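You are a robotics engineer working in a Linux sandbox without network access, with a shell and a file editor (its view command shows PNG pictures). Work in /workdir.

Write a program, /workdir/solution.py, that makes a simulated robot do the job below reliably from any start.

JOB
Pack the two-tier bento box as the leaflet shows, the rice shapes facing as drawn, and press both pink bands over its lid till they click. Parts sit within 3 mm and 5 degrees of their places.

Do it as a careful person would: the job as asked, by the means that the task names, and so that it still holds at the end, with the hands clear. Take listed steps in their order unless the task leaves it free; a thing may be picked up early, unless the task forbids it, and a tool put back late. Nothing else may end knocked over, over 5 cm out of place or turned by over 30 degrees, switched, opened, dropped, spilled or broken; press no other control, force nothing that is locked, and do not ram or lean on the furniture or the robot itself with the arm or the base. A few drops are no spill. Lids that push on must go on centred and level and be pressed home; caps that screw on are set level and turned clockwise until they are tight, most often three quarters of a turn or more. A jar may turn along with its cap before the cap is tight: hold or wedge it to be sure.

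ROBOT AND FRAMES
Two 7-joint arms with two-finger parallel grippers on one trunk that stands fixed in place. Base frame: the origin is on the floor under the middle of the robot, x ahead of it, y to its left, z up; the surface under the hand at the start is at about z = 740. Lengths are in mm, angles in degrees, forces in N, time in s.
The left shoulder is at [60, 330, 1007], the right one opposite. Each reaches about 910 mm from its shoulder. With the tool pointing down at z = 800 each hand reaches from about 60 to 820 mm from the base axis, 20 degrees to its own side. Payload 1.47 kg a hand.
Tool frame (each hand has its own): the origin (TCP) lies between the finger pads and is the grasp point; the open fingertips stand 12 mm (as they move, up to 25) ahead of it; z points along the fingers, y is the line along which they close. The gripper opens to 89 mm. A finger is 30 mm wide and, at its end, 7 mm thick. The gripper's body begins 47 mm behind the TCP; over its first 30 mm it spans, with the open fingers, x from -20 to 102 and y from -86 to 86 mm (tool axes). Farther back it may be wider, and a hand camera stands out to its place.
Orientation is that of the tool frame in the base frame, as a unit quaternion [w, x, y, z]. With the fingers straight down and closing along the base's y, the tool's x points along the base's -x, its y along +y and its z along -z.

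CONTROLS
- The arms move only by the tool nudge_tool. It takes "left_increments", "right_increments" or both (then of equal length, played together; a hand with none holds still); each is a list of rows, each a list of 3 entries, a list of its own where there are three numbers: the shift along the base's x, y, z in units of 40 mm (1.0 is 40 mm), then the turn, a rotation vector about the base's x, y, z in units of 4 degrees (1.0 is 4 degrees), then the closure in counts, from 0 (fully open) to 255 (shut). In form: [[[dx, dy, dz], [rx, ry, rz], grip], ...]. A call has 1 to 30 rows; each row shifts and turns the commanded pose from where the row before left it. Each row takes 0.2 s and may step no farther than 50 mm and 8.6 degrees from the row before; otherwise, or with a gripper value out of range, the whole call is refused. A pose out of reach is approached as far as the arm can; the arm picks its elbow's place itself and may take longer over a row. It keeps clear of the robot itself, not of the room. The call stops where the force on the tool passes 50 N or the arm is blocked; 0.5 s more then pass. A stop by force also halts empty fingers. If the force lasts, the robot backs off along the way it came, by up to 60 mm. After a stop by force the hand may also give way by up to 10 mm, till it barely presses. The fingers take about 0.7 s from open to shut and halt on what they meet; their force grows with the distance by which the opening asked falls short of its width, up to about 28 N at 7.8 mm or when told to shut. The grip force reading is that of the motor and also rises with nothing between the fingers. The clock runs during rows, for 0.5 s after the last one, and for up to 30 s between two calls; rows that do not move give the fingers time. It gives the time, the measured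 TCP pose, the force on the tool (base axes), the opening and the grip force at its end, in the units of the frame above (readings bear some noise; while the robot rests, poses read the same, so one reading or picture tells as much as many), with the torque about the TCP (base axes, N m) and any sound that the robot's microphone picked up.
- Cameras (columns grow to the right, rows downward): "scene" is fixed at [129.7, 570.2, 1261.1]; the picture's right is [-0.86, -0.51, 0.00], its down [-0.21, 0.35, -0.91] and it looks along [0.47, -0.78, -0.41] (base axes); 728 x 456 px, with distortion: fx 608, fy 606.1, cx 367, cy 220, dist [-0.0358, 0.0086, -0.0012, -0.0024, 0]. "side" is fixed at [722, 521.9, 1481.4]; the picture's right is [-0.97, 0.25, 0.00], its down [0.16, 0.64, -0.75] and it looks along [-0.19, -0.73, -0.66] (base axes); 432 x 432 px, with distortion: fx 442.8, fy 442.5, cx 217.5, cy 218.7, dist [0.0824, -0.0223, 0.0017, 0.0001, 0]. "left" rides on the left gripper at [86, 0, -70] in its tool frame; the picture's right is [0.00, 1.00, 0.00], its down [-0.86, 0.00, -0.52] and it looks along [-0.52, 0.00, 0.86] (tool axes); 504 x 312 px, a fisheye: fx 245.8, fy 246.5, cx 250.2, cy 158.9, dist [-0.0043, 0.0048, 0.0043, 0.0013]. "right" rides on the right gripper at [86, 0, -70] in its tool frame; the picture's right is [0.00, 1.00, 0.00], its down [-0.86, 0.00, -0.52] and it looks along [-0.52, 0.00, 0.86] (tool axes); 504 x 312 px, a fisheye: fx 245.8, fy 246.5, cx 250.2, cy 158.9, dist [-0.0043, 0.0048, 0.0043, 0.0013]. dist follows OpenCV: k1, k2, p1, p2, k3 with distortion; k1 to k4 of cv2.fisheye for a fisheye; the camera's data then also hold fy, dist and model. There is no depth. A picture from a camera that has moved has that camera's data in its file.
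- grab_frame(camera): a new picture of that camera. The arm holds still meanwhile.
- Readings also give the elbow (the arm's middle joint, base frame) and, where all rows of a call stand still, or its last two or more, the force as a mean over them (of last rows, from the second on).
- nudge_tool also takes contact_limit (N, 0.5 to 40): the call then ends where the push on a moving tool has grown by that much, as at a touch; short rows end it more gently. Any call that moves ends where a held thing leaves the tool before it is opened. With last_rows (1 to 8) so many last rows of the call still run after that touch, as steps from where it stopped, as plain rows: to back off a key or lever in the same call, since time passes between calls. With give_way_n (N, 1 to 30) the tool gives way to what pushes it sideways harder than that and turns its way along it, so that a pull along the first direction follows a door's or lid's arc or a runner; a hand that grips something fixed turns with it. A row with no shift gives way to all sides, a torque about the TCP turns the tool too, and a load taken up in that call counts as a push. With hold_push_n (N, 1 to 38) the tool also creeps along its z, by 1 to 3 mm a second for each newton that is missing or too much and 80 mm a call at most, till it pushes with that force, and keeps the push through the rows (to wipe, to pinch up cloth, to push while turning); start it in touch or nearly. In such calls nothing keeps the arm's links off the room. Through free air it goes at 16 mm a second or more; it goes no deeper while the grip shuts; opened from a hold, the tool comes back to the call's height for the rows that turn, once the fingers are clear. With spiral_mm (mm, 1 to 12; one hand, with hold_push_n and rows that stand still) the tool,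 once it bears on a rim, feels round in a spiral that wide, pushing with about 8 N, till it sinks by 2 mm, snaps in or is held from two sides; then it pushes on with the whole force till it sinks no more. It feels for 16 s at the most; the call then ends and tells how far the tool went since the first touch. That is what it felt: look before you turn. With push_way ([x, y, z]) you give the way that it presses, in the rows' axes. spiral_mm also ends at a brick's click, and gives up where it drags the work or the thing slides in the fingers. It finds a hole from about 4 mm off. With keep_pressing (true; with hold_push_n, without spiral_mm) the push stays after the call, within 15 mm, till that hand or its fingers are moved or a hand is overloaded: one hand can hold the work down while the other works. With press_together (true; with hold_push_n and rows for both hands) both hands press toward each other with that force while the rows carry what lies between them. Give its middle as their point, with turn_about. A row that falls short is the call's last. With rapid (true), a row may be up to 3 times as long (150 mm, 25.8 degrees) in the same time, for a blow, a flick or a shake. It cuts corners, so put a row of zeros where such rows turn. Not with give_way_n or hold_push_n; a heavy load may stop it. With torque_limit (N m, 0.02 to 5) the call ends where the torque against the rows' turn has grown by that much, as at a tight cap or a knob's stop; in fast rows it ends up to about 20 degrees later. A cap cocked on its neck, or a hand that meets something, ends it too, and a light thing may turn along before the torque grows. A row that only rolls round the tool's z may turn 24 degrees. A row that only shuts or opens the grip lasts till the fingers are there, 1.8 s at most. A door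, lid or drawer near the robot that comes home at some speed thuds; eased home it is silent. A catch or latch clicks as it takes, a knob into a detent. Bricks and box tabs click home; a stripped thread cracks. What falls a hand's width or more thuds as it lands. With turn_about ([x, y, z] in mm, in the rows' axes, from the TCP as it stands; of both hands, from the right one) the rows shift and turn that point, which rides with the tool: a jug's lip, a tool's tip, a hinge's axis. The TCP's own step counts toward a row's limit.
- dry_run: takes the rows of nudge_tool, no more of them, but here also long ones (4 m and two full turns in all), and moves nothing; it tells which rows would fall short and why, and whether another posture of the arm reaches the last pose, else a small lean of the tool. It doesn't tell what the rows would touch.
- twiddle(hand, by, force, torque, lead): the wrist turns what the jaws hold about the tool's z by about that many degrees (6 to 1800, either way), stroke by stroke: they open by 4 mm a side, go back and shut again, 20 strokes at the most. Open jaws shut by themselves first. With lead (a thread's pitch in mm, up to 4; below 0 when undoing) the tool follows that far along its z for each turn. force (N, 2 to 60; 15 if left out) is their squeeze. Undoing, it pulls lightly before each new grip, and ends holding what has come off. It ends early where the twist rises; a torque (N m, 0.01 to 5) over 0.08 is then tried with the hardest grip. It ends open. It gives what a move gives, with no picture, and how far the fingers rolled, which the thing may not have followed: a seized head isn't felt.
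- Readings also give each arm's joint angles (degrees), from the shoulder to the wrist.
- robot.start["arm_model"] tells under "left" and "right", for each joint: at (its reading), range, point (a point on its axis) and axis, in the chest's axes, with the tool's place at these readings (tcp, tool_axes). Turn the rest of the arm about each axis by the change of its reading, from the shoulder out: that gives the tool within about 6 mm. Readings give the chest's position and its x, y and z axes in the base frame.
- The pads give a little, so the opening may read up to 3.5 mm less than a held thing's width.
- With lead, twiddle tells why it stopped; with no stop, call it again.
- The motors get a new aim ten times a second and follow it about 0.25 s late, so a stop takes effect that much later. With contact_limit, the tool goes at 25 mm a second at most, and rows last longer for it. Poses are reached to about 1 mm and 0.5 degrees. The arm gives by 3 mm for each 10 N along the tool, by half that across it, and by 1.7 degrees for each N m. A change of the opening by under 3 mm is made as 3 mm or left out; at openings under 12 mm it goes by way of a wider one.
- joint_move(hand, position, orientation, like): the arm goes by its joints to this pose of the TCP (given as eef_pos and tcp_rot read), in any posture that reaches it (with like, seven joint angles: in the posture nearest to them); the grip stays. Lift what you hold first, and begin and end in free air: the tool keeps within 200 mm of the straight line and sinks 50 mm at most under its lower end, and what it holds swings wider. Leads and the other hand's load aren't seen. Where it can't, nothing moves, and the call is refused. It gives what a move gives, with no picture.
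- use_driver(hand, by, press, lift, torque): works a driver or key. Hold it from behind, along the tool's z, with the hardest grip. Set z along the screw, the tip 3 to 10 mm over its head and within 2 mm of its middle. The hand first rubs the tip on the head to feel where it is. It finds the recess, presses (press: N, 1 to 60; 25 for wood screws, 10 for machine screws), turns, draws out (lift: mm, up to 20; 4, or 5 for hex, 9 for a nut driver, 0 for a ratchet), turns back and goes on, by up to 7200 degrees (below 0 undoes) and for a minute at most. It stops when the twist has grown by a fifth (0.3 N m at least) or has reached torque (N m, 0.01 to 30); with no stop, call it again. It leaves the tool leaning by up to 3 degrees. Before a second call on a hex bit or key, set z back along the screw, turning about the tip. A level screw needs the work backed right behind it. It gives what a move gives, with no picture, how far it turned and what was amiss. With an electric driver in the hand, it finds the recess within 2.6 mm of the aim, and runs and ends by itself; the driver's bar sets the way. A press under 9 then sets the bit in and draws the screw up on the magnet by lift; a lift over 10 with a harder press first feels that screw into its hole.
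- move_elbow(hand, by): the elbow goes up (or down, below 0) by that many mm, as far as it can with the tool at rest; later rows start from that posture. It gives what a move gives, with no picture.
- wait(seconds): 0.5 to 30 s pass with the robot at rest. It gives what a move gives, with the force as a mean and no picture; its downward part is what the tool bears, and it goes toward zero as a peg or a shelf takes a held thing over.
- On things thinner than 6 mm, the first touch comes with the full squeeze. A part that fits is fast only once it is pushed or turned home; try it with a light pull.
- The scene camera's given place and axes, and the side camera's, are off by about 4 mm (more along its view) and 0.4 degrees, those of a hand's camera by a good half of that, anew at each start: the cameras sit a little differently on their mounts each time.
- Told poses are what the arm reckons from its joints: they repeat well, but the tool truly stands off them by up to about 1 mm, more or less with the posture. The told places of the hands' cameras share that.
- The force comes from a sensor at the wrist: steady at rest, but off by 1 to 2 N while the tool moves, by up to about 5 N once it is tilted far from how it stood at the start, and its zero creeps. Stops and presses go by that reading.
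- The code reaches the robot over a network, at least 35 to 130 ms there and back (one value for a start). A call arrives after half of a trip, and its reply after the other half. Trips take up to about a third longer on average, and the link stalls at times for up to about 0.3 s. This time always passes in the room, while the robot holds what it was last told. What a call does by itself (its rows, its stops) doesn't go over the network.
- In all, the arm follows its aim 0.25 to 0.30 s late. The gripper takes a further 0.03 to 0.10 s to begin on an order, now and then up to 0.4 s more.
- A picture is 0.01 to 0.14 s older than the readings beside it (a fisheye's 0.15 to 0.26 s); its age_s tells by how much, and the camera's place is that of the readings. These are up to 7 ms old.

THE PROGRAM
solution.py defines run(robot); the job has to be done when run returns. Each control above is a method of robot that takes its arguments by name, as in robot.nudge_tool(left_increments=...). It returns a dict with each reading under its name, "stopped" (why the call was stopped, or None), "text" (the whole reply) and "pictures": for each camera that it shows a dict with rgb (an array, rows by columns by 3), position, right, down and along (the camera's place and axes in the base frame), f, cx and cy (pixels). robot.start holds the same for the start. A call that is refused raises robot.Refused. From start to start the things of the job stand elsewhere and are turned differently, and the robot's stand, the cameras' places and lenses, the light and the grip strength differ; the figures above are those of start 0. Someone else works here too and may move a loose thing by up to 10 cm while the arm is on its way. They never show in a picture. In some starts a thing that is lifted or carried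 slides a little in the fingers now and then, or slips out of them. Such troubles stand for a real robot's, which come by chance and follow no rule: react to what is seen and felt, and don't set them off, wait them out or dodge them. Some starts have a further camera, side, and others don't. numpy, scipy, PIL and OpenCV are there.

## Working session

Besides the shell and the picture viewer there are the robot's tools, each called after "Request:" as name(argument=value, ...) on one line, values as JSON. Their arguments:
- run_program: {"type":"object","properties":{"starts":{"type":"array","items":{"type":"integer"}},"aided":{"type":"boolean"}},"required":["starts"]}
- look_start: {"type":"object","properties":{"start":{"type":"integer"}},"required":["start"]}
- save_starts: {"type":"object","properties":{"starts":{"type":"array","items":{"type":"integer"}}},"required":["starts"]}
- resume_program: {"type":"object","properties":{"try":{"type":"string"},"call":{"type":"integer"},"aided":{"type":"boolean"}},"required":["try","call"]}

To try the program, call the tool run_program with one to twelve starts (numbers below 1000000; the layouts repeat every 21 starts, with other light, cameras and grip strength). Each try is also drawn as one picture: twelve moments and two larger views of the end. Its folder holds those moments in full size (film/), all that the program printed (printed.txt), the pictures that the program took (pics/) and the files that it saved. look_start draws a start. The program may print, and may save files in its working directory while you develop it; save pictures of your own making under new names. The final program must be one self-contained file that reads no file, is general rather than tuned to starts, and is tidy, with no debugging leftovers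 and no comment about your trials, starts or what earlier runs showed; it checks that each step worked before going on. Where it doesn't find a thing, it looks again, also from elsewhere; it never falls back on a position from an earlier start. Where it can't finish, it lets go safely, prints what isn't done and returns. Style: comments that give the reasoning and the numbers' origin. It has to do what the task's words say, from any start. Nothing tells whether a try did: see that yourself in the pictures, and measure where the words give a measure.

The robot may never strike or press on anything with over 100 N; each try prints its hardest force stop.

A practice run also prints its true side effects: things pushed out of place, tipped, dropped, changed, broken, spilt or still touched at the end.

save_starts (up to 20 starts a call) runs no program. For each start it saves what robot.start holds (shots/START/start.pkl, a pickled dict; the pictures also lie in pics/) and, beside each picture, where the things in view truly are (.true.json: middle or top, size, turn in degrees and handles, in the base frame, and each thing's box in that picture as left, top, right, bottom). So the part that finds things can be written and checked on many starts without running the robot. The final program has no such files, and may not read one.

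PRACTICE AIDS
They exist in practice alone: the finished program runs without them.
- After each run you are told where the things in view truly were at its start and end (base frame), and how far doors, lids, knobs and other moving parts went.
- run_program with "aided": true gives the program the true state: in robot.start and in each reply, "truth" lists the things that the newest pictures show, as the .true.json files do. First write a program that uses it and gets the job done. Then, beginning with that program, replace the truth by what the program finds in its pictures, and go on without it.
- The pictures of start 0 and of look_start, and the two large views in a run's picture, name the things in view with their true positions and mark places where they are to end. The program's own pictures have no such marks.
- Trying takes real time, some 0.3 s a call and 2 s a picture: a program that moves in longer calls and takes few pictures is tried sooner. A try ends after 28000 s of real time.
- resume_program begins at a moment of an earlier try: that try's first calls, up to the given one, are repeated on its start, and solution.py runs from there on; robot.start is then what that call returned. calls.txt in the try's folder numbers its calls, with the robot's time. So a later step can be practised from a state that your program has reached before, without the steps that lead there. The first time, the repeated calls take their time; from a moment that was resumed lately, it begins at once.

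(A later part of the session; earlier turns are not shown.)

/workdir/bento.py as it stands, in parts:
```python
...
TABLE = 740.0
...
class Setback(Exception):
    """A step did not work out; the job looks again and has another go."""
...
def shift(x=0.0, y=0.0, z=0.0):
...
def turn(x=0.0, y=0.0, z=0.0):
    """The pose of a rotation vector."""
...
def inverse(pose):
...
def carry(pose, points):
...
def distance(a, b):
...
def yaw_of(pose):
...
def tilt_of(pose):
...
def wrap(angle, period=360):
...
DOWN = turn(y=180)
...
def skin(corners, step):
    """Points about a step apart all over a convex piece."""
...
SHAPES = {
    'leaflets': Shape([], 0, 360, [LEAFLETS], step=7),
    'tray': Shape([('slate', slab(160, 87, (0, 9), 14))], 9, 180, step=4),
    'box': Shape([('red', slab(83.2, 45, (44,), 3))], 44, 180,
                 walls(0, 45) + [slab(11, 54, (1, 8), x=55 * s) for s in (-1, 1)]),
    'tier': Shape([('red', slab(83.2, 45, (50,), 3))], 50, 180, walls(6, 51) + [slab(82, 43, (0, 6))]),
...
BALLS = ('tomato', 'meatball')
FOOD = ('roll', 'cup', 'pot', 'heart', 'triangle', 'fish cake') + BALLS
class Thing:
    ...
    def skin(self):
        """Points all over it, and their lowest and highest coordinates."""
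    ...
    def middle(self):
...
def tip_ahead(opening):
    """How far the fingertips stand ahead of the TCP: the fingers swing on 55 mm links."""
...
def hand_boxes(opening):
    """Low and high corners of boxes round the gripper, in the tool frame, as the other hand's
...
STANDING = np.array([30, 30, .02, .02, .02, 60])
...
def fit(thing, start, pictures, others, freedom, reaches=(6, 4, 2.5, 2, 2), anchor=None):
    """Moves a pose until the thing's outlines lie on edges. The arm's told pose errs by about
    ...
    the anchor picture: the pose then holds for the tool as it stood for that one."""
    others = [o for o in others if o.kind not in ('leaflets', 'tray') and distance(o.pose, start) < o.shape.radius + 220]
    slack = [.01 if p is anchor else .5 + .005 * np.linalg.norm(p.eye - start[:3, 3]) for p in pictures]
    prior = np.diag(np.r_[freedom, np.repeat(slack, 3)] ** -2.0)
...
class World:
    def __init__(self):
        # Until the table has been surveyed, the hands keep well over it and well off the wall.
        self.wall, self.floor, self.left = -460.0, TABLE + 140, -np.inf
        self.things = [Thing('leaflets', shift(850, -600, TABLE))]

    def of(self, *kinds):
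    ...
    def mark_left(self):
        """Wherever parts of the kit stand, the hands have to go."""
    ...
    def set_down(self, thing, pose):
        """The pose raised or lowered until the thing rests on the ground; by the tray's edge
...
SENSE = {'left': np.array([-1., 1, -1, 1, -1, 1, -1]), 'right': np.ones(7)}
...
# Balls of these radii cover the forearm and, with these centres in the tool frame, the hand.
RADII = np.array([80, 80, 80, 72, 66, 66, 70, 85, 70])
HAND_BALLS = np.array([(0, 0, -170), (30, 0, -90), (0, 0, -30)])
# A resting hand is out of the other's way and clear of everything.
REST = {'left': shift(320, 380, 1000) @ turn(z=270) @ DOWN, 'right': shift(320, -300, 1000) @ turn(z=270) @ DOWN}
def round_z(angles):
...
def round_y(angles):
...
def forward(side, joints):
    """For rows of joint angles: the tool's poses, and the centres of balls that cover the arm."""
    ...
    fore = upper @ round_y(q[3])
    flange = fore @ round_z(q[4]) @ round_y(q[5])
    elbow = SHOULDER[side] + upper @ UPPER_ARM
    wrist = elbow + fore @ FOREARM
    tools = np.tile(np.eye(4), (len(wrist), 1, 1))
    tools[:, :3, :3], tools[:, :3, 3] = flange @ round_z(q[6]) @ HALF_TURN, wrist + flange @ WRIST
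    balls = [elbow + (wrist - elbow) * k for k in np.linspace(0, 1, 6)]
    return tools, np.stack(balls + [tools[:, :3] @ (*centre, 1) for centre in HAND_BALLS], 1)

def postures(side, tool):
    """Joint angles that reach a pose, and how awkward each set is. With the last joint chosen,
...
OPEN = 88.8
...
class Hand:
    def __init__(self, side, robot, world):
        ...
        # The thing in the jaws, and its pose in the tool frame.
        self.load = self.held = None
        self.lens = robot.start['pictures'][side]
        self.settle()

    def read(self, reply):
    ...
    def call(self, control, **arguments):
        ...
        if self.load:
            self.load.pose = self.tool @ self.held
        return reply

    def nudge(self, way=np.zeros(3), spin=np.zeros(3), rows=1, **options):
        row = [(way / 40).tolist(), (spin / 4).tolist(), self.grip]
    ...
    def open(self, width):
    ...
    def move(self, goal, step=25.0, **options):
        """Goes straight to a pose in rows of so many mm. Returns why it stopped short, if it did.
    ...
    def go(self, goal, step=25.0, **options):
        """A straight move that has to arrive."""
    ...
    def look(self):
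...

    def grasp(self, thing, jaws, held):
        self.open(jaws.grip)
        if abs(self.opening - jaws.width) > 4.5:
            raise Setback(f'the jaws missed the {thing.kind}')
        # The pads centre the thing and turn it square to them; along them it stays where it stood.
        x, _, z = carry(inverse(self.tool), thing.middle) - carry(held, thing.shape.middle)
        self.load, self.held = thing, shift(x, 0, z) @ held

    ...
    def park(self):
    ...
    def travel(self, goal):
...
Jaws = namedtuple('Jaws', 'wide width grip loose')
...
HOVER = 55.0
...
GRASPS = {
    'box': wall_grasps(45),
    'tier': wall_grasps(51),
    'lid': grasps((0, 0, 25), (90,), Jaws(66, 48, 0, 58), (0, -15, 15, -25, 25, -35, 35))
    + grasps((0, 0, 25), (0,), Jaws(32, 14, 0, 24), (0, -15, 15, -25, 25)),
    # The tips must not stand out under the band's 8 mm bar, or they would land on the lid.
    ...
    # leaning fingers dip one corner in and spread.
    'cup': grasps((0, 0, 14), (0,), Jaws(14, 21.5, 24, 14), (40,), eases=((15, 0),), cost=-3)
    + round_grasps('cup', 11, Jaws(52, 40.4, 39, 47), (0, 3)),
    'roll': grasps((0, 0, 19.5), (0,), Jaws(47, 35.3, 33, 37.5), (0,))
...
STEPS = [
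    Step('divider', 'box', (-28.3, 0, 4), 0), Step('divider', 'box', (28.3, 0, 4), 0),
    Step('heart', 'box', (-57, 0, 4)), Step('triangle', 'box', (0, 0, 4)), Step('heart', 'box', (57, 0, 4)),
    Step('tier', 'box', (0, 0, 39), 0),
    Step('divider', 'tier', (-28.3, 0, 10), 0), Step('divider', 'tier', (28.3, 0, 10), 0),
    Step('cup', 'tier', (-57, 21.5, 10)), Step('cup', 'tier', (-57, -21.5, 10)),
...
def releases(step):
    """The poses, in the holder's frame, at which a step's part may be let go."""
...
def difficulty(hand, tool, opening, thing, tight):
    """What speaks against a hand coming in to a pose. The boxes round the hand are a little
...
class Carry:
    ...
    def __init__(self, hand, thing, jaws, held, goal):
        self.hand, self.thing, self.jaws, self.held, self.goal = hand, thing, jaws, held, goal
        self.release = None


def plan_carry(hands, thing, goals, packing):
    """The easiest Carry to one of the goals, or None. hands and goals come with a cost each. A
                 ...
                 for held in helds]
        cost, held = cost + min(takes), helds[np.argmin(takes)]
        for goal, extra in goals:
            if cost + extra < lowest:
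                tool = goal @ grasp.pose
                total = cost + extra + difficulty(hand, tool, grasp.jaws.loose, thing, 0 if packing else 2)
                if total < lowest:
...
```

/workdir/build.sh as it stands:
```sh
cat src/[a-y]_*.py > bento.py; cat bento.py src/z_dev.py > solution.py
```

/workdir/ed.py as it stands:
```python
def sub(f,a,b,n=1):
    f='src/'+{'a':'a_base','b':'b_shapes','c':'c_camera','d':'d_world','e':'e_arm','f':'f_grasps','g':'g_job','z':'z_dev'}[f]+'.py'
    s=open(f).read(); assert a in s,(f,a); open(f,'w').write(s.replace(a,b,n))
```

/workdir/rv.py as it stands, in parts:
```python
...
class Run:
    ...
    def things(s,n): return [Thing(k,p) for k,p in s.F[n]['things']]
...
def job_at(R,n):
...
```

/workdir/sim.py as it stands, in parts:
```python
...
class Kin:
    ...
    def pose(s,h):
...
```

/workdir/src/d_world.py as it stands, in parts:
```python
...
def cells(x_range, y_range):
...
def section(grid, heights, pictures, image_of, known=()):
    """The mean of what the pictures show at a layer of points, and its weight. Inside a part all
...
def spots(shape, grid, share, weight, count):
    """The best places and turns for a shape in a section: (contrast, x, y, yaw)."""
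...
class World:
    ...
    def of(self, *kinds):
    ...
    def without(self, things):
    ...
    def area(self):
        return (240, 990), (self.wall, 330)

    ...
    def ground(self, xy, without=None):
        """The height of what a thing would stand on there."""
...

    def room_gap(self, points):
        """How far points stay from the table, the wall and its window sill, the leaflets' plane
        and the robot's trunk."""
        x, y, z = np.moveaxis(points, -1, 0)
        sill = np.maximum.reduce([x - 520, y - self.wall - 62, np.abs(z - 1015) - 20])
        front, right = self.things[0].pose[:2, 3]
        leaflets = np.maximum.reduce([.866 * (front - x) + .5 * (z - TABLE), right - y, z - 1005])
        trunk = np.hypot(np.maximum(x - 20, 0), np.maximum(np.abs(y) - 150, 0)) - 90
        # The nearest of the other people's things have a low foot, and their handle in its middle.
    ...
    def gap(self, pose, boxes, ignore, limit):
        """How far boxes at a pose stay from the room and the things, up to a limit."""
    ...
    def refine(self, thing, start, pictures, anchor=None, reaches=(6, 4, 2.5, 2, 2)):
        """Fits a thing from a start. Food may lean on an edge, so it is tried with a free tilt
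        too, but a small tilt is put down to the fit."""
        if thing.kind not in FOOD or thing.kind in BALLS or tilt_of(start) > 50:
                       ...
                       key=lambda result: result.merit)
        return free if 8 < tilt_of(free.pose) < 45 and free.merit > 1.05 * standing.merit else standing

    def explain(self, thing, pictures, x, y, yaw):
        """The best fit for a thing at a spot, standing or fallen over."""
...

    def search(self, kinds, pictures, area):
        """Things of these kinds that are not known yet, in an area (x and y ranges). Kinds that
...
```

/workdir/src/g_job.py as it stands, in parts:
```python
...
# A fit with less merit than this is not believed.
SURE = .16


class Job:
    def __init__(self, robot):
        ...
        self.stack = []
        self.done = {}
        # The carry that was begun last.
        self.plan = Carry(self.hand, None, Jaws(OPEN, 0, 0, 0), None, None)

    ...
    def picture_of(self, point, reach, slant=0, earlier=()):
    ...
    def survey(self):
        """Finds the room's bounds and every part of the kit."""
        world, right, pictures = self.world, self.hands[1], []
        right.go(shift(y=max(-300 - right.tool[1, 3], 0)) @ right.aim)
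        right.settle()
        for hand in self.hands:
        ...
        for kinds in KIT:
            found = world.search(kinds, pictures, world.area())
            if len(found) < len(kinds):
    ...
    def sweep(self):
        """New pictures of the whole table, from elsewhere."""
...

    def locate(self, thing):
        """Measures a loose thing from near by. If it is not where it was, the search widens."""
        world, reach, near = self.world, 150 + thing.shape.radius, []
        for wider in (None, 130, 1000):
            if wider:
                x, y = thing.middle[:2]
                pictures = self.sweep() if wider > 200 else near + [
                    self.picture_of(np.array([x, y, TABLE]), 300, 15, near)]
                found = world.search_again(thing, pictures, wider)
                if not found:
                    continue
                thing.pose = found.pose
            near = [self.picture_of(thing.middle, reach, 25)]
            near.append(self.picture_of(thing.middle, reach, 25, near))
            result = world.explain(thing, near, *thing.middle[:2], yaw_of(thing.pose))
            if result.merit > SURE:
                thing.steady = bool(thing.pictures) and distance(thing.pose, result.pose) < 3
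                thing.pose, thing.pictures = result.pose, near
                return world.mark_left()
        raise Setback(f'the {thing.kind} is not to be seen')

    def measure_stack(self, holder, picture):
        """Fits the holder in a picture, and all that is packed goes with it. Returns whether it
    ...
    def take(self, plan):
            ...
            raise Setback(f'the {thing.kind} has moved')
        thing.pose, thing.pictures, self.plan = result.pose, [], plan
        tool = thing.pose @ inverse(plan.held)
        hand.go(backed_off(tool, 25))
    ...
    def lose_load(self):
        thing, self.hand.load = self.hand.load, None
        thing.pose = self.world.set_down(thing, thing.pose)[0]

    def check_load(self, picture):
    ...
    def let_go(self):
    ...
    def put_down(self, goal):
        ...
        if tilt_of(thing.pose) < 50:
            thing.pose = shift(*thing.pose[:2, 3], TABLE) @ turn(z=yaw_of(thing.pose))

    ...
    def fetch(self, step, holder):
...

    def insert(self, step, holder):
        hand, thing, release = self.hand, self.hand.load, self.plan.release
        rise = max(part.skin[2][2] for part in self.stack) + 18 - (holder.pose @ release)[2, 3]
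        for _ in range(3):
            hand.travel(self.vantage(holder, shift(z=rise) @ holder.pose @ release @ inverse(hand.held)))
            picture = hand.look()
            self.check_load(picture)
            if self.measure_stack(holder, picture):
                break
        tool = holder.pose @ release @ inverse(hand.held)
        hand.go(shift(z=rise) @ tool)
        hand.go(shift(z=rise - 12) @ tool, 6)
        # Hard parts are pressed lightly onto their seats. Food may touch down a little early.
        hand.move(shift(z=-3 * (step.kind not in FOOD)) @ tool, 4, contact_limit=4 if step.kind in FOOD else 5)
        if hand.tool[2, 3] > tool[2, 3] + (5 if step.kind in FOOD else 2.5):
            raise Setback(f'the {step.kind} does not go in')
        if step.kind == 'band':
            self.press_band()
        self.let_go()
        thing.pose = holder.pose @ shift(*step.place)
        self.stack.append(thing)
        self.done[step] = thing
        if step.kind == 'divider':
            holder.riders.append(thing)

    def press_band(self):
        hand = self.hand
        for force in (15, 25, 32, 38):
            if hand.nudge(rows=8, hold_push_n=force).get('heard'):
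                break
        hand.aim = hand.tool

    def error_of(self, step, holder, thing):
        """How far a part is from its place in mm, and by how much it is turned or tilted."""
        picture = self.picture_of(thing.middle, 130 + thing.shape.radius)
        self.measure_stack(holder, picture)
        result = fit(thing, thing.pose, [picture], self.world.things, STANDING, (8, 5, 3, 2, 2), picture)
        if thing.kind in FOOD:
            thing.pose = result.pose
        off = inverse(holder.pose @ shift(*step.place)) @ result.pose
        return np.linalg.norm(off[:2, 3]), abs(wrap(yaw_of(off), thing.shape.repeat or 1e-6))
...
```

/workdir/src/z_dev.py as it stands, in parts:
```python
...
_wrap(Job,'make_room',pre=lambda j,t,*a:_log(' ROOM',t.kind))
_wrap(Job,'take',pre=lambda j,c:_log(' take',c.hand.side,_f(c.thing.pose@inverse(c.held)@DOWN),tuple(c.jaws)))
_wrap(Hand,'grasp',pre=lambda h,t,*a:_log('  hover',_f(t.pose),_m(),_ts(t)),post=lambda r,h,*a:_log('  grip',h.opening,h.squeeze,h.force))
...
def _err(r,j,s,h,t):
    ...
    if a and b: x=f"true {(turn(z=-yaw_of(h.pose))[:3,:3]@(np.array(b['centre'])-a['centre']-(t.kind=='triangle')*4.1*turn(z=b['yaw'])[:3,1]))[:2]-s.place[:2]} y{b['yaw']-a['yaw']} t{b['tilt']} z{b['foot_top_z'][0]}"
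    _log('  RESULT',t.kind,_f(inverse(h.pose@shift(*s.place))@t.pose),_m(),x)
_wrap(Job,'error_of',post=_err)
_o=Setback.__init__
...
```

```bash
cd /workdir && cat > p1.py <<'E'
from ed import sub
# --- world
sub('d','''        return (240, 990), (self.wall, 330)''','''        return (270, 990), (self.wall, 330)''')
sub('d','''    def room_gap(self, points):
        """How far points stay from the table, the wall and its window sill, the leaflets' plane
        and the robot's trunk."""
        x, y, z = np.moveaxis(points, -1, 0)
        sill = np.maximum.reduce([x - 520, y - self.wall - 62, np.abs(z - 1015) - 20])
        front, right = self.things[0].pose[:2, 3]
        leaflets = np.maximum.reduce([.866 * (front - x) + .5 * (z - TABLE), right - y, z - 1005])
''','''    def leaflet_gap(self, x, y, z):
        front, right = self.things[0].pose[:2, 3]
        return np.maximum.reduce([.866 * (front - x) + .5 * (z - TABLE), right - y, z - 1005])

    def room_gap(self, points):
        """How far points stay from the table, the wall and its window sill, the leaflets' plane
        and the robot's trunk."""
        x, y, z = np.moveaxis(points, -1, 0)
        sill = np.linalg.norm(np.maximum([x - 500, y - self.wall - 62, np.abs(z - 1016) - 17], 0), axis=0)
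        sill, leaflets = np.where(sill > 0, sill, -10), self.leaflet_gap(x, y, z)
''')
sub('d','''        return free if 8 < tilt_of(free.pose) < 45 and free.merit > 1.05 * standing.merit else standing
''','''        corners = carry(free.pose, thing.shape.corners)
        propped = np.ptp(self.ground(corners)) > 0 and abs(corners[:, 2].min() - TABLE) < 2.5
        return free if propped and 8 < tilt_of(free.pose) < 45 and free.merit > 1.05 * standing.merit else standing
''')
sub('d','''Food may lean on an edge, so it is tried with a free tilt
        too, but a small tilt is put down to the fit."""''','''Food may lean from the table onto the tray's edge, so it is
        tried with a free tilt too; a small tilt is put down to the fit."""''')
s=open('src/d_world.py').read()
s=s[:s.index('    def search(self')]+'''    def sightings(self, kind, pictures, area, count):
        """What looks like a thing of a kind in an area (x and y ranges) and is not known yet,
        the likeliest first. The leaflet's drawings of the parts seem to lie behind it."""
        shape, grid, found = SHAPES[kind], cells(*area), []
        heights = shape.section + np.where(kind in FOOD, self.ground(grid), TABLE)
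        share, weight = section(grid, heights, pictures, lambda p: p.share(shape.looks[0][0]), self.things)
        places = spots(shape, grid, share * (self.leaflet_gap(*grid.transpose(2, 0, 1), heights) > 0), weight, count)
        for contrast, x, y, yaw in places:
            if contrast > .45 * places[0][0]:
                thing = Thing(kind, shift(x, y, TABLE))
                best = self.explain(thing, pictures, x, y, yaw)
                # Other people's things on the left include some that look much like food.
                thing.pose, thing.score = best.pose, best.merit * (.4 if kind in FOOD and y > self.left else 1)
                if thing.score > .04 and self.leaflet_gap(*thing.middle) > 0:
                    found.append(thing)
        return sorted(found, key=lambda thing: -thing.score)

    def search(self, kinds, pictures):
        """Kinds that share a colour are searched for together: the best sharing out of the spots wins."""
        options = {kind: [None] + self.sightings(kind, pictures, self.area(), len(kinds) + 3) for kind in set(kinds)}
        choices = ([thing for thing in choice if thing] for choice in itertools.product(*map(options.get, kinds)))
        return max((choice for choice in choices
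                    if all(np.linalg.norm(a.middle - b.middle) > 22 for a, b in itertools.combinations(choice, 2))),
                   key=lambda choice: sum(thing.score for thing in choice))

    def search_again(self, thing, pictures, within):
        """The likeliest sightings of a thing that is no longer where it was."""
        area = [(max(low, min(at, high) - within), min(high, max(at, low) + within))
                for (low, high), at in zip(self.area(), thing.middle)]
        with self.without([thing]):
            return self.sightings(thing.kind, pictures, area, 4)[:3]
'''
open('src/d_world.py','w').write(s)
sub('c','''    others = [o for o in others if o.kind not in ('leaflets', 'tray') and distance(o.pose, start) < o.shape.radius + 220]
''','''    # A cup is modelled as solid, but a ball shows in it.
    harmless = ('leaflets', 'tray') + ('cup',) * (thing.kind in BALLS)
    others = [o for o in others if o.kind not in harmless and distance(o.pose, start) < o.shape.radius + 220]
''')
# --- arm
sub('e','''RADII = np.array([80, 80, 80, 72, 66, 66, 70, 85, 70])
''','''# Toward the wrist the forearm bulges outward, since it holds the wrist from that side.
RADII = np.array([80, 80, 80, 72, 68, 68, 70, 85, 70])
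BULGES = (0, 0, 8, 16, 24, 24)
''')
sub('e','''    flange = fore @ round_z(q[4]) @ round_y(q[5])
''','''    flange = fore @ round_z(q[4]) @ round_y(q[5])
    outward = -SENSE[side][0] * flange[:, :, 1]
''')
sub('e','''[elbow + (wrist - elbow) * k for k in np.linspace(0, 1, 6)]''','''[elbow + (wrist - elbow) * k / 5 + bulge * outward for k, bulge in enumerate(BULGES)]''')
sub('e','''        self.load = self.held = None
''','''        self.load = self.held = None
        # Where to look for the load if it is found to be gone.
        self.last_held = None
''')
sub('e','''            self.load.pose = self.tool @ self.held
        return reply''','''            self.load.pose = self.tool @ self.held
            if 'left the tool' in (reply['stopped'] or ''):
                self.last_held = self.load.pose
        return reply''')
sub('e','''    def grasp(self, thing, jaws, held):
        self.open(jaws.grip)
        if abs(self.opening - jaws.width) > 4.5:
            raise Setback(f'the jaws missed the {thing.kind}')
''','''    def shut(self, width):
        """The gripper may begin half a second late."""
        self.open(width)
        self.call('wait', seconds=.5)

    def grasp(self, thing, jaws, held):
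        self.shut(jaws.grip)
        # Spreading fingers feel nothing, and a ball held above its middle pops out if squeezed more.
        spreads = jaws.grip > jaws.width
        if self.squeeze < 1.2 and not spreads and thing.kind not in BALLS:
            # The gripper makes no change of under 3 mm.
            self.open(jaws.grip + 3.5)
            self.shut(jaws.grip - 1.2)
        if abs(self.opening - jaws.width) > 4.5 or (self.squeeze < .3 and not spreads):
            raise Setback(f'the jaws missed the {thing.kind}')
''')
sub('e','''        self.load, self.held = thing, shift(x, 0, z) @ held''','''        self.load, self.held, self.last_held = thing, shift(x, 0, z) @ held, thing.pose''')
# --- grasps
sub('f','Jaws(52, 40.4, 39, 47)','Jaws(52, 39, 37.5, 47)')
sub('f','''difficulty(hand, tool, grasp.jaws.loose, thing, 0 if packing else 2)''','''difficulty(hand, tool, widest, thing, 0 if packing else 2)''')
sub('f','''        cost, held = cost + min(takes), helds[np.argmin(takes)]
''','''        cost, held, widest = cost + min(takes), helds[np.argmin(takes)], max(grasp.jaws.grip, grasp.jaws.loose)
''')
sub('f','''        self.release = None
''','''        self.release = None
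        # Where the thing came from, and how often it was offered to its place.
        self.origin, self.offers = None, 0
''')
E
python p1.py && sh build.sh && cat > t1.py <<'E'
from rv import *
for side in('left','right'):
    q=postures(side,REST[side]);q=q[0][q[1].argmin()];print(side,q,forward(side,q)[1][0][[0,5]])
print(forward('right',np.array([0,24.2,-4.8,107.2,2.7,48.6,4.7]))[1][0][5])
R=Run('029_0');j=job_at(R,88);W=j.world;tier,=W.of('tier')
F=R.F[88]
cup=min(W.of('cup'),key=lambda c:distance(c.pose,F['tool']))
st=STEPS[9];g=GRASPS['cup'][0]
for st in STEPS[8:10]:
 for k in(1,3):
  tool=tier.pose@releases(st)[k]@g.pose
  B=hand_boxes(23.5)
  print(st.place,k,tool[:3,2],[(i,t.kind,round(float(x),1)) for i in range(len(B)) for t in W.things if t is not cup for x in [World.gap(W,tool,B[i:i+1],[o for o in W.things if o is not t],3)] if x<3])
E
OMP_NUM_THREADS=1 python t1.py
```

```text
left [-10.2 -43.2  -0.5 147.5  -0.4  75.7  79.5] [[ -99.8  301.7 1256.5]
 [ 240.9  389.7 1246.8]]
right [  5.6 -43.9   0.8 147.9   0.5  76.  -84. ] [[-104.7 -345.4 1254.5]
 [ 246.9 -331.8 1246.8]]
[ 532.3 -387.6 1084.9]
(-57, 21.5, 10) 1 [-0.6  0.  -0.8] [(0, 'tier', 0.0), (1, 'tier', 1.0), (4, 'tier', 0.0), (5, 'divider', 1.7)]
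(-57, 21.5, 10) 3 [ 0.6 -0.  -0.8] [(0, 'tier', -0.3), (1, 'divider', 1.7), (4, 'tier', -0.3), (5, 'tier', 1.0)]
(-57, -21.5, 10) 1 [-0.6  0.  -0.8] [(0, 'tier', -0.3), (1, 'tier', 1.0), (4, 'tier', -0.5), (5, 'divider', 1.7)]
(-57, -21.5, 10) 3 [ 0.6 -0.  -0.8] [(0, 'tier', 0.0), (1, 'divider', 1.7), (4, 'tier', 0.0), (5, 'tier', 1.0), (10, 'leaflets', -17.6), (10, 'tray', -17.6), (10, 'box', -17.6), (10, 'tier', -17.6), (10, 'lid', -17.6), (10, 'band', -17.6), (10, 'band', -17.6), (10, 'divider', -17.6), (10, 'divider', -17.6), (10, 'divider', -17.6), (10, 'divider', -17.6), (10, 'roll', -17.6), (10, 'roll', -17.6), (10, 'pot', -17.6), (10, 'heart', -17.6), (10, 'heart', -17.6), (10, 'triangle', -17.6), (10, 'fish cake', -17.6), (10, 'cup', -17.6), (10, 'tomato', -17.6), (10, 'meatball', -17.6), (10, 'rack', -17.6)]
```

```bash
cd /workdir && cat > p2.py <<'E'
from ed import sub
sub('f',"Jaws(14, 21.5, 24, 14), (40,), eases=((15, 0),), cost=-3)","Jaws(14, 21.5, 24, 14), (36, 49), eases=((15, 0),), cost=-3)")
sub('g','''SURE = .16
''','''SURE = .16
# Parts may be 3 mm and 5 degrees off; measuring them takes up to 0.8 mm and 1.3 degrees of that.
ALLOWED, WANTED = np.array([3, 5]), np.array([2.2, 3.7])
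''')
sub('g','''        self.done = {}
''','''        # The part that each step has packed.
        self.done = {}
''')
sub('g','''        world, right, pictures = self.world, self.hands[1], []
''','''        world, right, pictures = self.world, self.hands[1], []
        world.reset()
''')
sub('d','''    def __init__(self):
        # Until''','''    def __init__(self):
        self.reset()

    def reset(self):
        # Until''')
sub('g','world.search(kinds, pictures, world.area())','world.search(kinds, pictures)',2)
s=open('src/g_job.py').read()
a=s.index('    def locate(');b=s.index('    def measure_stack')
s=s[:a]+'''    def locate(self, thing):
        """Measures a loose thing from near by. If it is not where it was, the search widens."""
        world, reach, was, near = self.world, 150 + thing.shape.radius, thing.pose, []
        for wider in (None, 130, 1000):
            thing.pose, leads = was, [was]
            if wider:
                pictures = self.sweep() if wider > 200 else near + [
                    self.picture_of(np.r_[thing.middle[:2], TABLE], 300, 15, near)]
                leads = [sighting.pose for sighting in world.search_again(thing, pictures, wider)]
            for thing.pose in leads:
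                near = [self.picture_of(thing.middle, reach, 25)]
                near.append(self.picture_of(thing.middle, reach, 25, near))
                result = world.explain(thing, near, *thing.middle[:2], yaw_of(thing.pose))
                if result.merit > SURE:
                    thing.steady = bool(thing.pictures) and distance(thing.pose, result.pose) < 3
                    thing.pose, thing.pictures = result.pose, near
                    return world.mark_left()
        thing.pose = was
        raise Setback(f'the {thing.kind} is not to be seen')

'''+s[b:]
a=s.index('    def insert(');
s=s[:a]+'''    def insert(self, step, holder):
        hand, thing, release, food = self.hand, self.hand.load, self.plan.release, step.kind in FOOD
        self.plan.offers += 1
        rise = max(part.skin[2][2] for part in self.stack) + 18 - (holder.pose @ release)[2, 3]
        for _ in range(3):
            hand.travel(self.vantage(holder, shift(z=rise) @ holder.pose @ release @ inverse(hand.held)))
            picture = hand.look()
            self.check_load(picture)
            if self.measure_stack(holder, picture):
                break
        tool = holder.pose @ release @ inverse(hand.held)
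        hand.go(shift(z=rise) @ tool)
        hand.go(shift(z=rise - 12) @ tool, 6)
        # Hard parts are pressed lightly onto their seats. Food may touch down a little early.
        stopped = hand.move(shift(z=-3 * (not food)) @ tool, 4, contact_limit=4 if food else 5)
        # The tier and the lid stand 6 mm too high if they miss their seat, the others more.
        high = hand.tool[2, 3] - tool[2, 3]
        if 'left the tool' in (stopped or '') or high > (3.5 if step.kind in ('tier', 'lid') else 5 if food else 8):
            raise Setback(f'the {step.kind} does not go in')
        if step.kind == 'band':
            self.press_band()
        self.let_go()
        thing.pose = holder.pose @ shift(*step.place)
        self.stack.append(thing)
        self.done[step] = thing
        if step.kind == 'divider':
            holder.riders.append(thing)

    def unpack(self, step, holder):
        thing = self.done.pop(step)
        self.stack.remove(thing)
        if thing in holder.riders:
            holder.riders.remove(thing)

    def press_band(self):
        """Presses harder and harder until the hooks click under the lugs."""
        hand = self.hand
        clicked = any(hand.nudge(rows=8, hold_push_n=force).get('heard') for force in (15, 25, 32, 38))
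        hand.aim = hand.tool
        if not clicked:
            raise Setback('the band does not click')

    def inspect(self, step, holder):
        """Measures a packed part and its holder in the same picture, so that the arm's error drops
        out. Returns how far it is from its place in mm and degrees, or None if it is not there.
        A doubtful result is averaged with that from another side."""
        thing, pictures, offs = self.done[step], [], []
        # The tier and the lid hide what they stand on, and cannot sit aside on it.
        covers = step.kind in ('tier', 'lid')
        for slant in (0, 12, 12):
            pictures.append(self.picture_of(thing.middle, 130 + thing.shape.radius, slant, pictures))
            if self.measure_stack(thing if covers else holder, pictures[-1]) and covers:
                return np.zeros(2)
            result = fit(thing, thing.pose, pictures[-1:], self.world.things, STANDING, (8, 5, 3, 2, 2), pictures[-1])
            if result.merit > .6 * SURE:
                off = inverse(holder.pose @ shift(*step.place)) @ result.pose
                offs.append((*off[:2, 3], wrap(yaw_of(off), thing.shape.repeat or 1e-6)))
                x, y, yaw = np.mean(offs, 0)
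                error = np.array([np.hypot(x, y), abs(yaw)])
                thing.pose, thing.pictures = holder.pose @ shift(*np.add(step.place, (x, y, 0))) @ turn(z=yaw), pictures
                if (error < .7 * WANTED).all() or len(offs) > 1:
                    break
        return error if offs else None

    def drag(self, thing, goal):
        """Slides food that no grasp reaches, with the shut fingertips on its top. Food and arm
        give by 0.8 mm a newton together, so 2.5 mm deep is a push of 3 N."""
        tools = [thing.pose @ shift(z=thing.shape.height - 2.5) @ turn(z=yaw - yaw_of(inverse(goal) @ thing.pose))
                 @ DOWN @ shift(z=-tip_ahead(0)) for yaw in range(0, 360, 90)]
        hand, way = self.hand, (goal - thing.pose)[:3, 3]
        tool = min(tools, key=lambda tool: difficulty(hand, tool, 0, thing, 1))
        hand.open(0)
        hand.travel(shift(z=HOVER) @ tool)
        hand.go(shift(z=8) @ tool)
        hand.move(tool, 2, contact_limit=5)
        hand.move(shift(*way) @ hand.aim, 1, contact_limit=5)
        hand.go(shift(z=10) @ hand.aim, 3)
        hand.go(shift(z=HOVER) @ hand.aim)
        hand.open(OPEN)
        thing.pose = goal

    def pack(self, step):
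        """Sees to it that a step's part is in its place, correcting it up to three times."""
        holder, = self.world.of(step.holder)
        for correction in range(4):
            if self.hand.load and self.plan.release is None:
                self.put_down(self.plan.goal)
            # A part that will not go in may have shifted in the jaws.
            if self.hand.load and self.plan.offers >= 2:
                self.put_down(self.plan.origin)
            if step not in self.done:
                if not self.hand.load:
                    self.fetch(step, holder)
                self.insert(step, holder)
            thing, error = self.done[step], self.inspect(step, holder)
            # What is pressed home or has something in it is left alone.
            final = step.kind == 'band' or any(other.place[:2] == step.place[:2] and other.kind in BALLS
                                               for other in self.done if step.kind == 'cup')
            if error is None and not final:
                self.unpack(step, holder)
                raise Setback(f'the {step.kind} is not in its place')
            if final or correction == 3 or (error < WANTED).all():
                self.errors[step] = error
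                return
            if step.kind in ('roll', 'pot', 'fish cake') + BALLS:
                self.drag(thing, holder.pose @ shift(*step.place))
            else:
                self.unpack(step, holder)
                self.fetch(step, holder)

    def finish(self):
        """Stands back whatever is still held and takes both hands away."""
        if self.hand.load:
            self.put_down(self.plan.origin)
        for hand in self.hand, self.hand.other:
            hand.park()


def run(robot):
    job = Job(robot)
    try:
        job.persist(job.survey)
        job.persist(job.bring_box)
        for i, step in enumerate(STEPS):
            # Later parts may have pushed earlier ones, so all are seen to before they are covered.
            if step.kind in ('tier', 'lid'):
                for earlier in STEPS[:i - 1]:
                    if earlier.holder == step.holder and earlier.kind in FOOD:
                        job.persist(job.pack, earlier)
            job.persist(job.pack, step)
    except Setback as setback:
        print(f'Giving up: {setback}.')
    try:
        job.persist(job.finish)
    except Setback as setback:
        print(f'The hands are not clear: {setback}.')
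    for step in STEPS:
        if step not in job.done:
            print(f'Not done: the {step.kind} at {step.place[:2]} in or on the {step.holder}.')
        elif job.errors.get(step) is None or (job.errors[step] > ALLOWED).any():
            print(f'Not sure to be in its place: the {step.kind} at {step.place[:2]} in or on the {step.holder}.')
'''
open('src/g_job.py','w').write(s)
sub('g','''        self.done = {}
''','''        self.done = {}
        self.errors = {}
''')
sub('g','''        thing.pose, thing.pictures, self.plan = result.pose, [], plan
''','''        thing.pose, thing.pictures, self.plan, plan.origin = result.pose, [], plan, result.pose
''')
sub('g','''        thing.pose = self.world.set_down(thing, thing.pose)[0]''','''        thing.pose = self.world.set_down(thing, self.hand.last_held)[0]''')
sub('g','''            thing.pose = shift(*thing.pose[:2, 3], TABLE) @ turn(z=yaw_of(thing.pose))''','''            thing.pose = self.world.set_down(thing, shift(*thing.pose[:3, 3]) @ turn(z=yaw_of(thing.pose)))[0]''')
sub('z','''_wrap(Job,'error_of',post=_err)''','''_wrap(Job,'inspect',post=lambda r,j,s,h:_err(r,j,s,h,j.done[s]))
_wrap(Job,'drag',pre=lambda j,t,g:_log(' DRAG',t.kind))''')
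sub('z',"tuple(c.jaws)))","np.array(c.jaws)))")
sub('z',"_log('  RESULT',t.kind,","_log('  RESULT',t.kind,r,")
E
python p2.py && sh build.sh
OMP_NUM_THREADS=1 timeout 570 python sim.py 2>&1 | cut -c1-260
```

```text
0 842s real29 box [340. -40.] *BOXR0/0 ROOM *BANDR0/0 ROOM *BANDR0/0 *MEATR15/15 *FISHR45/45 *POTR24/24 []
1 796s real46 box [320. -40.] *BOXR0/0 *HEARR24/24 *ROLLR34/42 *FISHR19/24 []
3 788s real29 box [340. -40.] *BOXR0/0 *HEARR31/30 *TOMAR24/24 *ROLLR33/33 []
2 816s real52 box [340. -40.] *BOXR0/0 *TRIAR24/24 *MEATR33/33 *FISHR22/0 *POTR29/42 []
4 756s real26 box [340. -40.] *BOXR0/0 *HEARR14/15 *POTR24/24 []
5 811s real35 box [320. -60.] *BOXR0/0 *HEARR26/45 *TOMAR15/15 *ROLLR15/15 *ROLLR23/30 []
7 763s real22 box [320. -40.] *BOXR0/0 *HEARR19/0 *HEARR14/33 *TOMAR15/15 *POTR15/15 []
6 813s real43 box [340. -40.] *BOXR0/0 *HEARR0/0 *MEATR33/33 *TOMAR24/24 *FISHR15/15 []
8 832s real28 box [300. -40.] *BOXR0/0 *HEARR10/15 *HEARR15/15 *CUPR7/15 *TOMAR15/15 *ROLLR15/15 *POTR15/15 []
10 766s real22 box [340. -20.] *BOXR0/0 *MEATR15/15 *ROLLR15/15 []
9 845s real53 box [300.  22.] *BOXR0/0 *HEARR24/24 *TOMAR15/15 *ROLLR15/15 *POTR33/33 *POTR24/43 []
11 842s real28 box [320. -48.] *BOXR0/0 *TOMAR24/24 *ROLLR15/15 *ROLLR24/24 *FISHR14/33 *POTR24/24 []
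12 816s real30 box [340. -40.] *BOXR0/0 *CUPR14/33 *ROLLR27/33 *POTR24/24 []
13 774s real38 box [340. -38.] *BOXR0/0 *MEATR33/33 *TOMAR33/33 *POTR15/15 []
14 841s real33 box [340. -38.] *BOXR0/0 *HEARR12/15 *CUPR28/0 *MEATR24/24 *TOMAR33/33 *POTR15/15 []
16 758s real23 box [340. -18.] *BOXR0/0 *HEARR11/15 *HEARR15/15 *MEATR15/15 []
15 877s real39 box [300. -48.] *BOXR0/0 *HEARR7/15 *HEARR14/33 *MEATR33/33 *TOMAR15/15 *FISHR15/15 *POTR15/15 ["jump31:['take'][ -77.  -21.   83.  143. -149.  -44.  -33.][  80.   10.  -67.  142. -164.  -35.  -15.]"]
17 802s real32 box [340. -20.] *BOXR0/0 *HEARR33/33 *TOMAR15/15 *ROLLR24/24 *FISHR16/33 []
18 777s real29 box [340. -38.] *BOXR0/0 *TOMAR15/15 *ROLLR45/30 *FISHR15/15 []
19 758s real20 box [300. 102.] *BOXR0/0 *CUPR9/0 *MEATR24/24 *ROLLR15/15 []
20 821s real22 box [340. -38.] *BOXR0/0 *HEARR0/0 *HEARR13/33 *FISHR18/0 *POTR24/24 []
```

Request:
run_program(starts=[0,12,16,19], aided=true)

```text
start 0: the program ran to its end; ended at 332 s after 243 calls; force stops 0; side effects: none; picture: runs/030_start0/film.png
truly, at the start (base frame, mm): bento box middle [670.0, -225.0, 763.0], turned -90.0 degrees; upper bento tier middle [762.0, 23.0, 766.0], turned 99.0 degrees; bento lid middle [794.0, -211.0, 760.0], turned -90.0 degrees; green divider middle [504.0, 0.0, 764.0], turned -82.0 degrees; green divider middle [509.0, -39.0, 764.0], turned -82.0 degrees; green divider middle [515.0, -79.0, 764.0], turned -82.0 degrees; green divider middle [520.0, -119.0, 764.0], turned -82.0 degrees; heart onigiri middle [647.0, -405.0, 762.0], turned 13.0 degrees; heart onigiri middle [379.0, -505.0, 753.0], turned -75.0 degrees; triangle onigiri middle [527.0, -314.0, 753.0], turned -70.0 degrees; orange food cup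 middle [371.0, -341.0, 750.0], turned 97.0 degrees; omelette roll middle [649.0, -483.0, 762.0], turned -76.0 degrees; orange food cup middle [752.0, -361.0, 759.0], turned -114.0 degrees; omelette roll middle [536.0, -462.0, 762.0], turned -120.0 degrees; cherry tomato middle [447.0, -453.0, 752.0], turned -81.0 degrees; meatball middle [743.0, -566.0, 752.0], turned -60.0 degrees
truly, at the end (base frame, mm): bento box middle [341.0, -41.0, 763.0], turned -91.0 degrees; upper bento tier middle [762.0, 23.0, 766.0], turned 99.0 degrees; bento lid middle [794.0, -211.0, 760.0], turned -90.0 degrees; green divider middle [340.0, -12.0, 760.0], turned -91.0 degrees; green divider middle [341.0, -69.0, 760.0], turned -91.0 degrees; green divider middle [515.0, -79.0, 764.0], turned -82.0 degrees; green divider middle [520.0, -119.0, 764.0], turned -82.0 degrees; heart onigiri middle [647.0, -405.0, 762.0], turned 13.0 degrees; heart onigiri middle [377.0, -505.0, 753.0], turned -76.0 degrees; triangle onigiri middle [527.0, -314.0, 753.0], turned -70.0 degrees; orange food cup middle [371.0, -341.0, 750.0], turned 97.0 degrees; omelette roll middle [649.0, -483.0, 762.0], turned -76.0 degrees; orange food cup middle [752.0, -361.0, 759.0], turned -114.0 degrees; omelette roll middle [536.0, -462.0, 762.0], turned -120.0 degrees; cherry tomato middle [447.0, -453.0, 752.0], turned -81.0 degrees; meatball middle [743.0, -566.0, 752.0], turned -60.0 degrees
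Giving up: joint_move was refused: it found no way there; nothing moved.
Not done: the heart at (-57, 0) in or on the box.
Not done: the triangle at (0, 0) in or on the box.
Not done: the heart at (57, 0) in or on the box.
Not done: the tier at (0, 0) in or on the box.
Not done: the divider at (-28.3, 0) in or on the tier.
Not done: the divider at (28.3, 0) in or on the tier.
Not done: the cup at (-57, 21.5) in or on the tier.
Not done: the cup at (-57, -21.5) in or on the tier.
Not done: the meatball at (-57, 21.5) in or on the tier.
Not done: the tomato at (-57, -21.5) in or on the tier.
Not done: the roll at (0, 21.5) in or on the tier.
Not done: the roll at (0, -21.5) in or on the tier.
Not done: the fish cake at (57, -21) in or on the tier.
Not done: the pot at (57, 21) in or on the tier.
Not done: the lid at (0, 0) in or on the tier.
Not done: the band at (-55, 0) in or on the lid.
Not done: the band at (55, 0) in or on the lid.
end 332s calls 238 pics 43 real 271

start 12: the program ran to its end; ended at 1100 s after 857 calls; force stops 0; side effects: none; picture: runs/030_start12/film.png
truly, at the start (base frame, mm): bento box middle [464.0, 36.0, 762.0], turned -180.0 degrees; upper bento tier middle [789.0, 164.0, 766.0], turned 175.0 degrees; bento lid middle [801.0, -148.0, 760.0], turned -91.0 degrees; green divider middle [620.0, 145.0, 764.0], turned -90.0 degrees; green divider middle [620.0, 105.0, 764.0], turned -90.0 degrees; green divider middle [620.0, 65.0, 764.0], turned -90.0 degrees; green divider middle [620.0, 25.0, 764.0], turned -90.0 degrees; heart onigiri middle [561.0, -265.0, 762.0], turned -113.0 degrees; heart onigiri middle [707.0, -218.0, 753.0], turned 57.0 degrees; triangle onigiri middle [605.0, -377.0, 762.0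], turned 109.0 degrees; orange food cup middle [641.0, -74.0, 750.0], turned 65.0 degrees; omelette roll middle [678.0, -147.0, 753.0], turned -118.0 degrees; orange food cup middle [652.0, -454.0, 755.0], turned -92.0 degrees; omelette roll middle [506.0, -441.0, 758.0], turned -163.0 degrees; cherry tomato middle [744.0, -416.0, 761.0], turned -71.0 degrees; meatball middle [460.0, -312.0, 752.0], turned 158.0 degrees
truly, at the end (base frame, mm): bento box middle [341.0, -39.0, 762.0], turned 90.0 degrees; upper bento tier middle [342.0, -40.0, 804.0], turned 90.0 degrees; bento lid middle [801.0, -148.0, 760.0], turned -91.0 degrees; green divider middle [342.0, -69.0, 805.0], turned -90.0 degrees; green divider middle [343.0, -12.0, 805.0], turned -90.0 degrees; green divider middle [342.0, -68.0, 760.0], turned -90.0 degrees; green divider middle [342.0, -11.0, 760.0], turned -90.0 degrees; heart onigiri middle [341.0, 17.0, 757.0], turned -90.0 degrees; heart onigiri middle [341.0, -97.0, 757.0], turned -91.0 degrees; triangle onigiri middle [340.0, -43.0, 757.0], turned 150.0 degrees; orange food cup middle [362.0, 16.0, 799.0], turned -27.0 degrees; omelette roll middle [678.0, -147.0, 753.0], turned -118.0 degrees; orange food cup middle [321.0, 16.0, 799.0], turned -77.0 degrees; omelette roll middle [506.0, -441.0, 758.0], turned -163.0 degrees; cherry tomato middle [744.0, -416.0, 761.0], turned -71.0 degrees; meatball middle [460.0, -312.0, 752.0], turned 158.0 degrees
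Giving up: the meatball is not to be seen.
Not done: the meatball at (-57, 21.5) in or on the tier.
Not done: the tomato at (-57, -21.5) in or on the tier.
Not done: the roll at (0, 21.5) in or on the tier.
Not done: the roll at (0, -21.5) in or on the tier.
Not done: the fish cake at (57, -21) in or on the tier.
Not done: the pot at (57, 21) in or on the tier.
Not done: the lid at (0, 0) in or on the tier.
Not done: the band at (-55, 0) in or on the lid.
Not done: the band at (55, 0) in or on the lid.
end 1100s calls 857 pics 180 real 811

start 16: the program ran to its end; ended at 446 s after 349 calls; force stops 0; side effects: none; picture: runs/030_start16/film.png
truly, at the start (base frame, mm): bento box middle [673.0, -120.0, 763.0], turned -91.0 degrees; upper bento tier middle [747.0, 95.0, 766.0], turned 93.0 degrees; bento lid middle [800.0, -125.0, 760.0], turned -92.0 degrees; green divider middle [639.0, 140.0, 764.0], turned -119.0 degrees; green divider middle [619.0, 105.0, 764.0], turned -119.0 degrees; green divider middle [600.0, 70.0, 764.0], turned -119.0 degrees; green divider middle [580.0, 35.0, 764.0], turned -119.0 degrees; heart onigiri middle [389.0, -410.0, 753.0], turned 17.0 degrees; heart onigiri middle [568.0, -230.0, 761.0], turned -62.0 degrees; triangle onigiri middle [382.0, -190.0, 753.0], turned -30.0 degrees; orange food cup middle [827.0, -389.0, 759.0], turned -18.0 degrees; omelette roll middle [692.0, -270.0, 762.0], turned 36.0 degrees; orange food cup middle [358.0, -306.0, 750.0], turned -104.0 degrees; omelette roll middle [614.0, -327.0, 762.0], turned 42.0 degrees; cherry tomato middle [554.0, -323.0, 761.0], turned -137.0 degrees; meatball middle [708.0, -461.0, 752.0], turned 166.0 degrees
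truly, at the end (base frame, mm): bento box middle [342.0, -17.0, 763.0], turned -90.0 degrees; upper bento tier middle [747.0, 95.0, 766.0], turned 93.0 degrees; bento lid middle [800.0, -125.0, 760.0], turned -92.0 degrees; green divider middle [639.0, 140.0, 764.0], turned -119.0 degrees; green divider middle [619.0, 105.0, 764.0], turned -119.0 degrees; green divider middle [478.0, 20.0, 742.0], turned -108.0 degrees; green divider middle [342.0, 12.0, 761.0], turned -90.0 degrees; heart onigiri middle [389.0, -410.0, 753.0], turned 17.0 degrees; heart onigiri middle [568.0, -230.0, 761.0], turned -62.0 degrees; triangle onigiri middle [382.0, -190.0, 753.0], turned -30.0 degrees; orange food cup middle [827.0, -389.0, 759.0], turned -18.0 degrees; omelette roll middle [692.0, -270.0, 762.0], turned 36.0 degrees; orange food cup middle [358.0, -306.0, 750.0], turned -104.0 degrees; omelette roll middle [614.0, -327.0, 762.0], turned 42.0 degrees; cherry tomato middle [554.0, -323.0, 761.0], turned -137.0 degrees; meatball middle [708.0, -461.0, 752.0], turned 166.0 degrees
Giving up: the divider has moved.
Not done: the divider at (28.3, 0) in or on the box.
Not done: the heart at (-57, 0) in or on the box.
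Not done: the triangle at (0, 0) in or on the box.
Not done: the heart at (57, 0) in or on the box.
Not done: the tier at (0, 0) in or on the box.
Not done: the divider at (-28.3, 0) in or on the tier.
Not done: the divider at (28.3, 0) in or on the tier.
Not done: the cup at (-57, 21.5) in or on the tier.
Not done: the cup at (-57, -21.5) in or on the tier.
Not done: the meatball at (-57, 21.5) in or on the tier.
Not done: the tomato at (-57, -21.5) in or on the tier.
Not done: the roll at (0, 21.5) in or on the tier.
Not done: the roll at (0, -21.5) in or on the tier.
Not done: the fish cake at (57, -21) in or on the tier.
Not done: the pot at (57, 21) in or on the tier.
Not done: the lid at (0, 0) in or on the tier.
Not done: the band at (-55, 0) in or on the lid.
Not done: the band at (55, 0) in or on the lid.
end 446s calls 349 pics 84 real 336

start 19: the program ran to its end; ended at 307 s after 229 calls; force stops 0; side effects: none; picture: runs/030_start19/film.png
truly, at the start (base frame, mm): bento box middle [670.0, -125.0, 763.0], turned -90.0 degrees; upper bento tier middle [768.0, 92.0, 766.0], turned -84.0 degrees; bento lid middle [800.0, -125.0, 760.0], turned -92.0 degrees; green divider middle [624.0, 165.0, 764.0], turned -83.0 degrees; green divider middle [629.0, 126.0, 764.0], turned -83.0 degrees; green divider middle [634.0, 86.0, 764.0], turned -83.0 degrees; green divider middle [639.0, 46.0, 764.0], turned -83.0 degrees; heart onigiri middle [422.0, -16.0, 753.0], turned 63.0 degrees; heart onigiri middle [504.0, -215.0, 753.0], turned 113.0 degrees; triangle onigiri middle [563.0, -21.0, 753.0], turned -92.0 degrees; orange food cup middle [408.0, -178.0, 750.0], turned 111.0 degrees; omelette roll middle [684.0, -287.0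, 762.0], turned -122.0 degrees; orange food cup middle [469.0, -293.0, 750.0], turned 66.0 degrees; omelette roll middle [676.0, -463.0, 753.0], turned 102.0 degrees; cherry tomato middle [383.0, -364.0, 752.0], turned 52.0 degrees; meatball middle [857.0, -427.0, 752.0], turned -50.0 degrees
truly, at the end (base frame, mm): bento box middle [301.0, 102.0, 762.0], turned -90.0 degrees; upper bento tier middle [768.0, 92.0, 766.0], turned -84.0 degrees; bento lid middle [800.0, -125.0, 760.0], turned -92.0 degrees; green divider middle [301.0, 130.0, 760.0], turned -90.0 degrees; green divider middle [301.0, 73.0, 760.0], turned -90.0 degrees; green divider middle [634.0, 86.0, 764.0], turned -83.0 degrees; green divider middle [639.0, 46.0, 764.0], turned -83.0 degrees; heart onigiri middle [301.0, 158.0, 757.0], turned -90.0 degrees; heart onigiri middle [504.0, -215.0, 753.0], turned 113.0 degrees; triangle onigiri middle [563.0, -21.0, 753.0], turned -92.0 degrees; orange food cup middle [408.0, -178.0, 750.0], turned 111.0 degrees; omelette roll middle [684.0, -287.0, 762.0], turned -122.0 degrees; orange food cup middle [469.0, -293.0, 750.0], turned 66.0 degrees; omelette roll middle [676.0, -463.0, 753.0], turned 102.0 degrees; cherry tomato middle [383.0, -364.0, 752.0], turned 52.0 degrees; meatball middle [857.0, -427.0, 752.0], turned -50.0 degrees
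Giving up: no hand can take the triangle.
Not done: the triangle at (0, 0) in or on the box.
Not done: the heart at (57, 0) in or on the box.
Not done: the tier at (0, 0) in or on the box.
Not done: the divider at (-28.3, 0) in or on the tier.
Not done: the divider at (28.3, 0) in or on the tier.
Not done: the cup at (-57, 21.5) in or on the tier.
Not done: the cup at (-57, -21.5) in or on the tier.
Not done: the meatball at (-57, 21.5) in or on the tier.
Not done: the tomato at (-57, -21.5) in or on the tier.
Not done: the roll at (0, 21.5) in or on the tier.
Not done: the roll at (0, -21.5) in or on the tier.
Not done: the fish cake at (57, -21) in or on the tier.
Not done: the pot at (57, 21) in or on the tier.
Not done: the lid at (0, 0) in or on the tier.
Not done: the band at (-55, 0) in or on the lid.
Not done: the band at (55, 0) in or on the lid.
end 307s calls 229 pics 45 real 257
```

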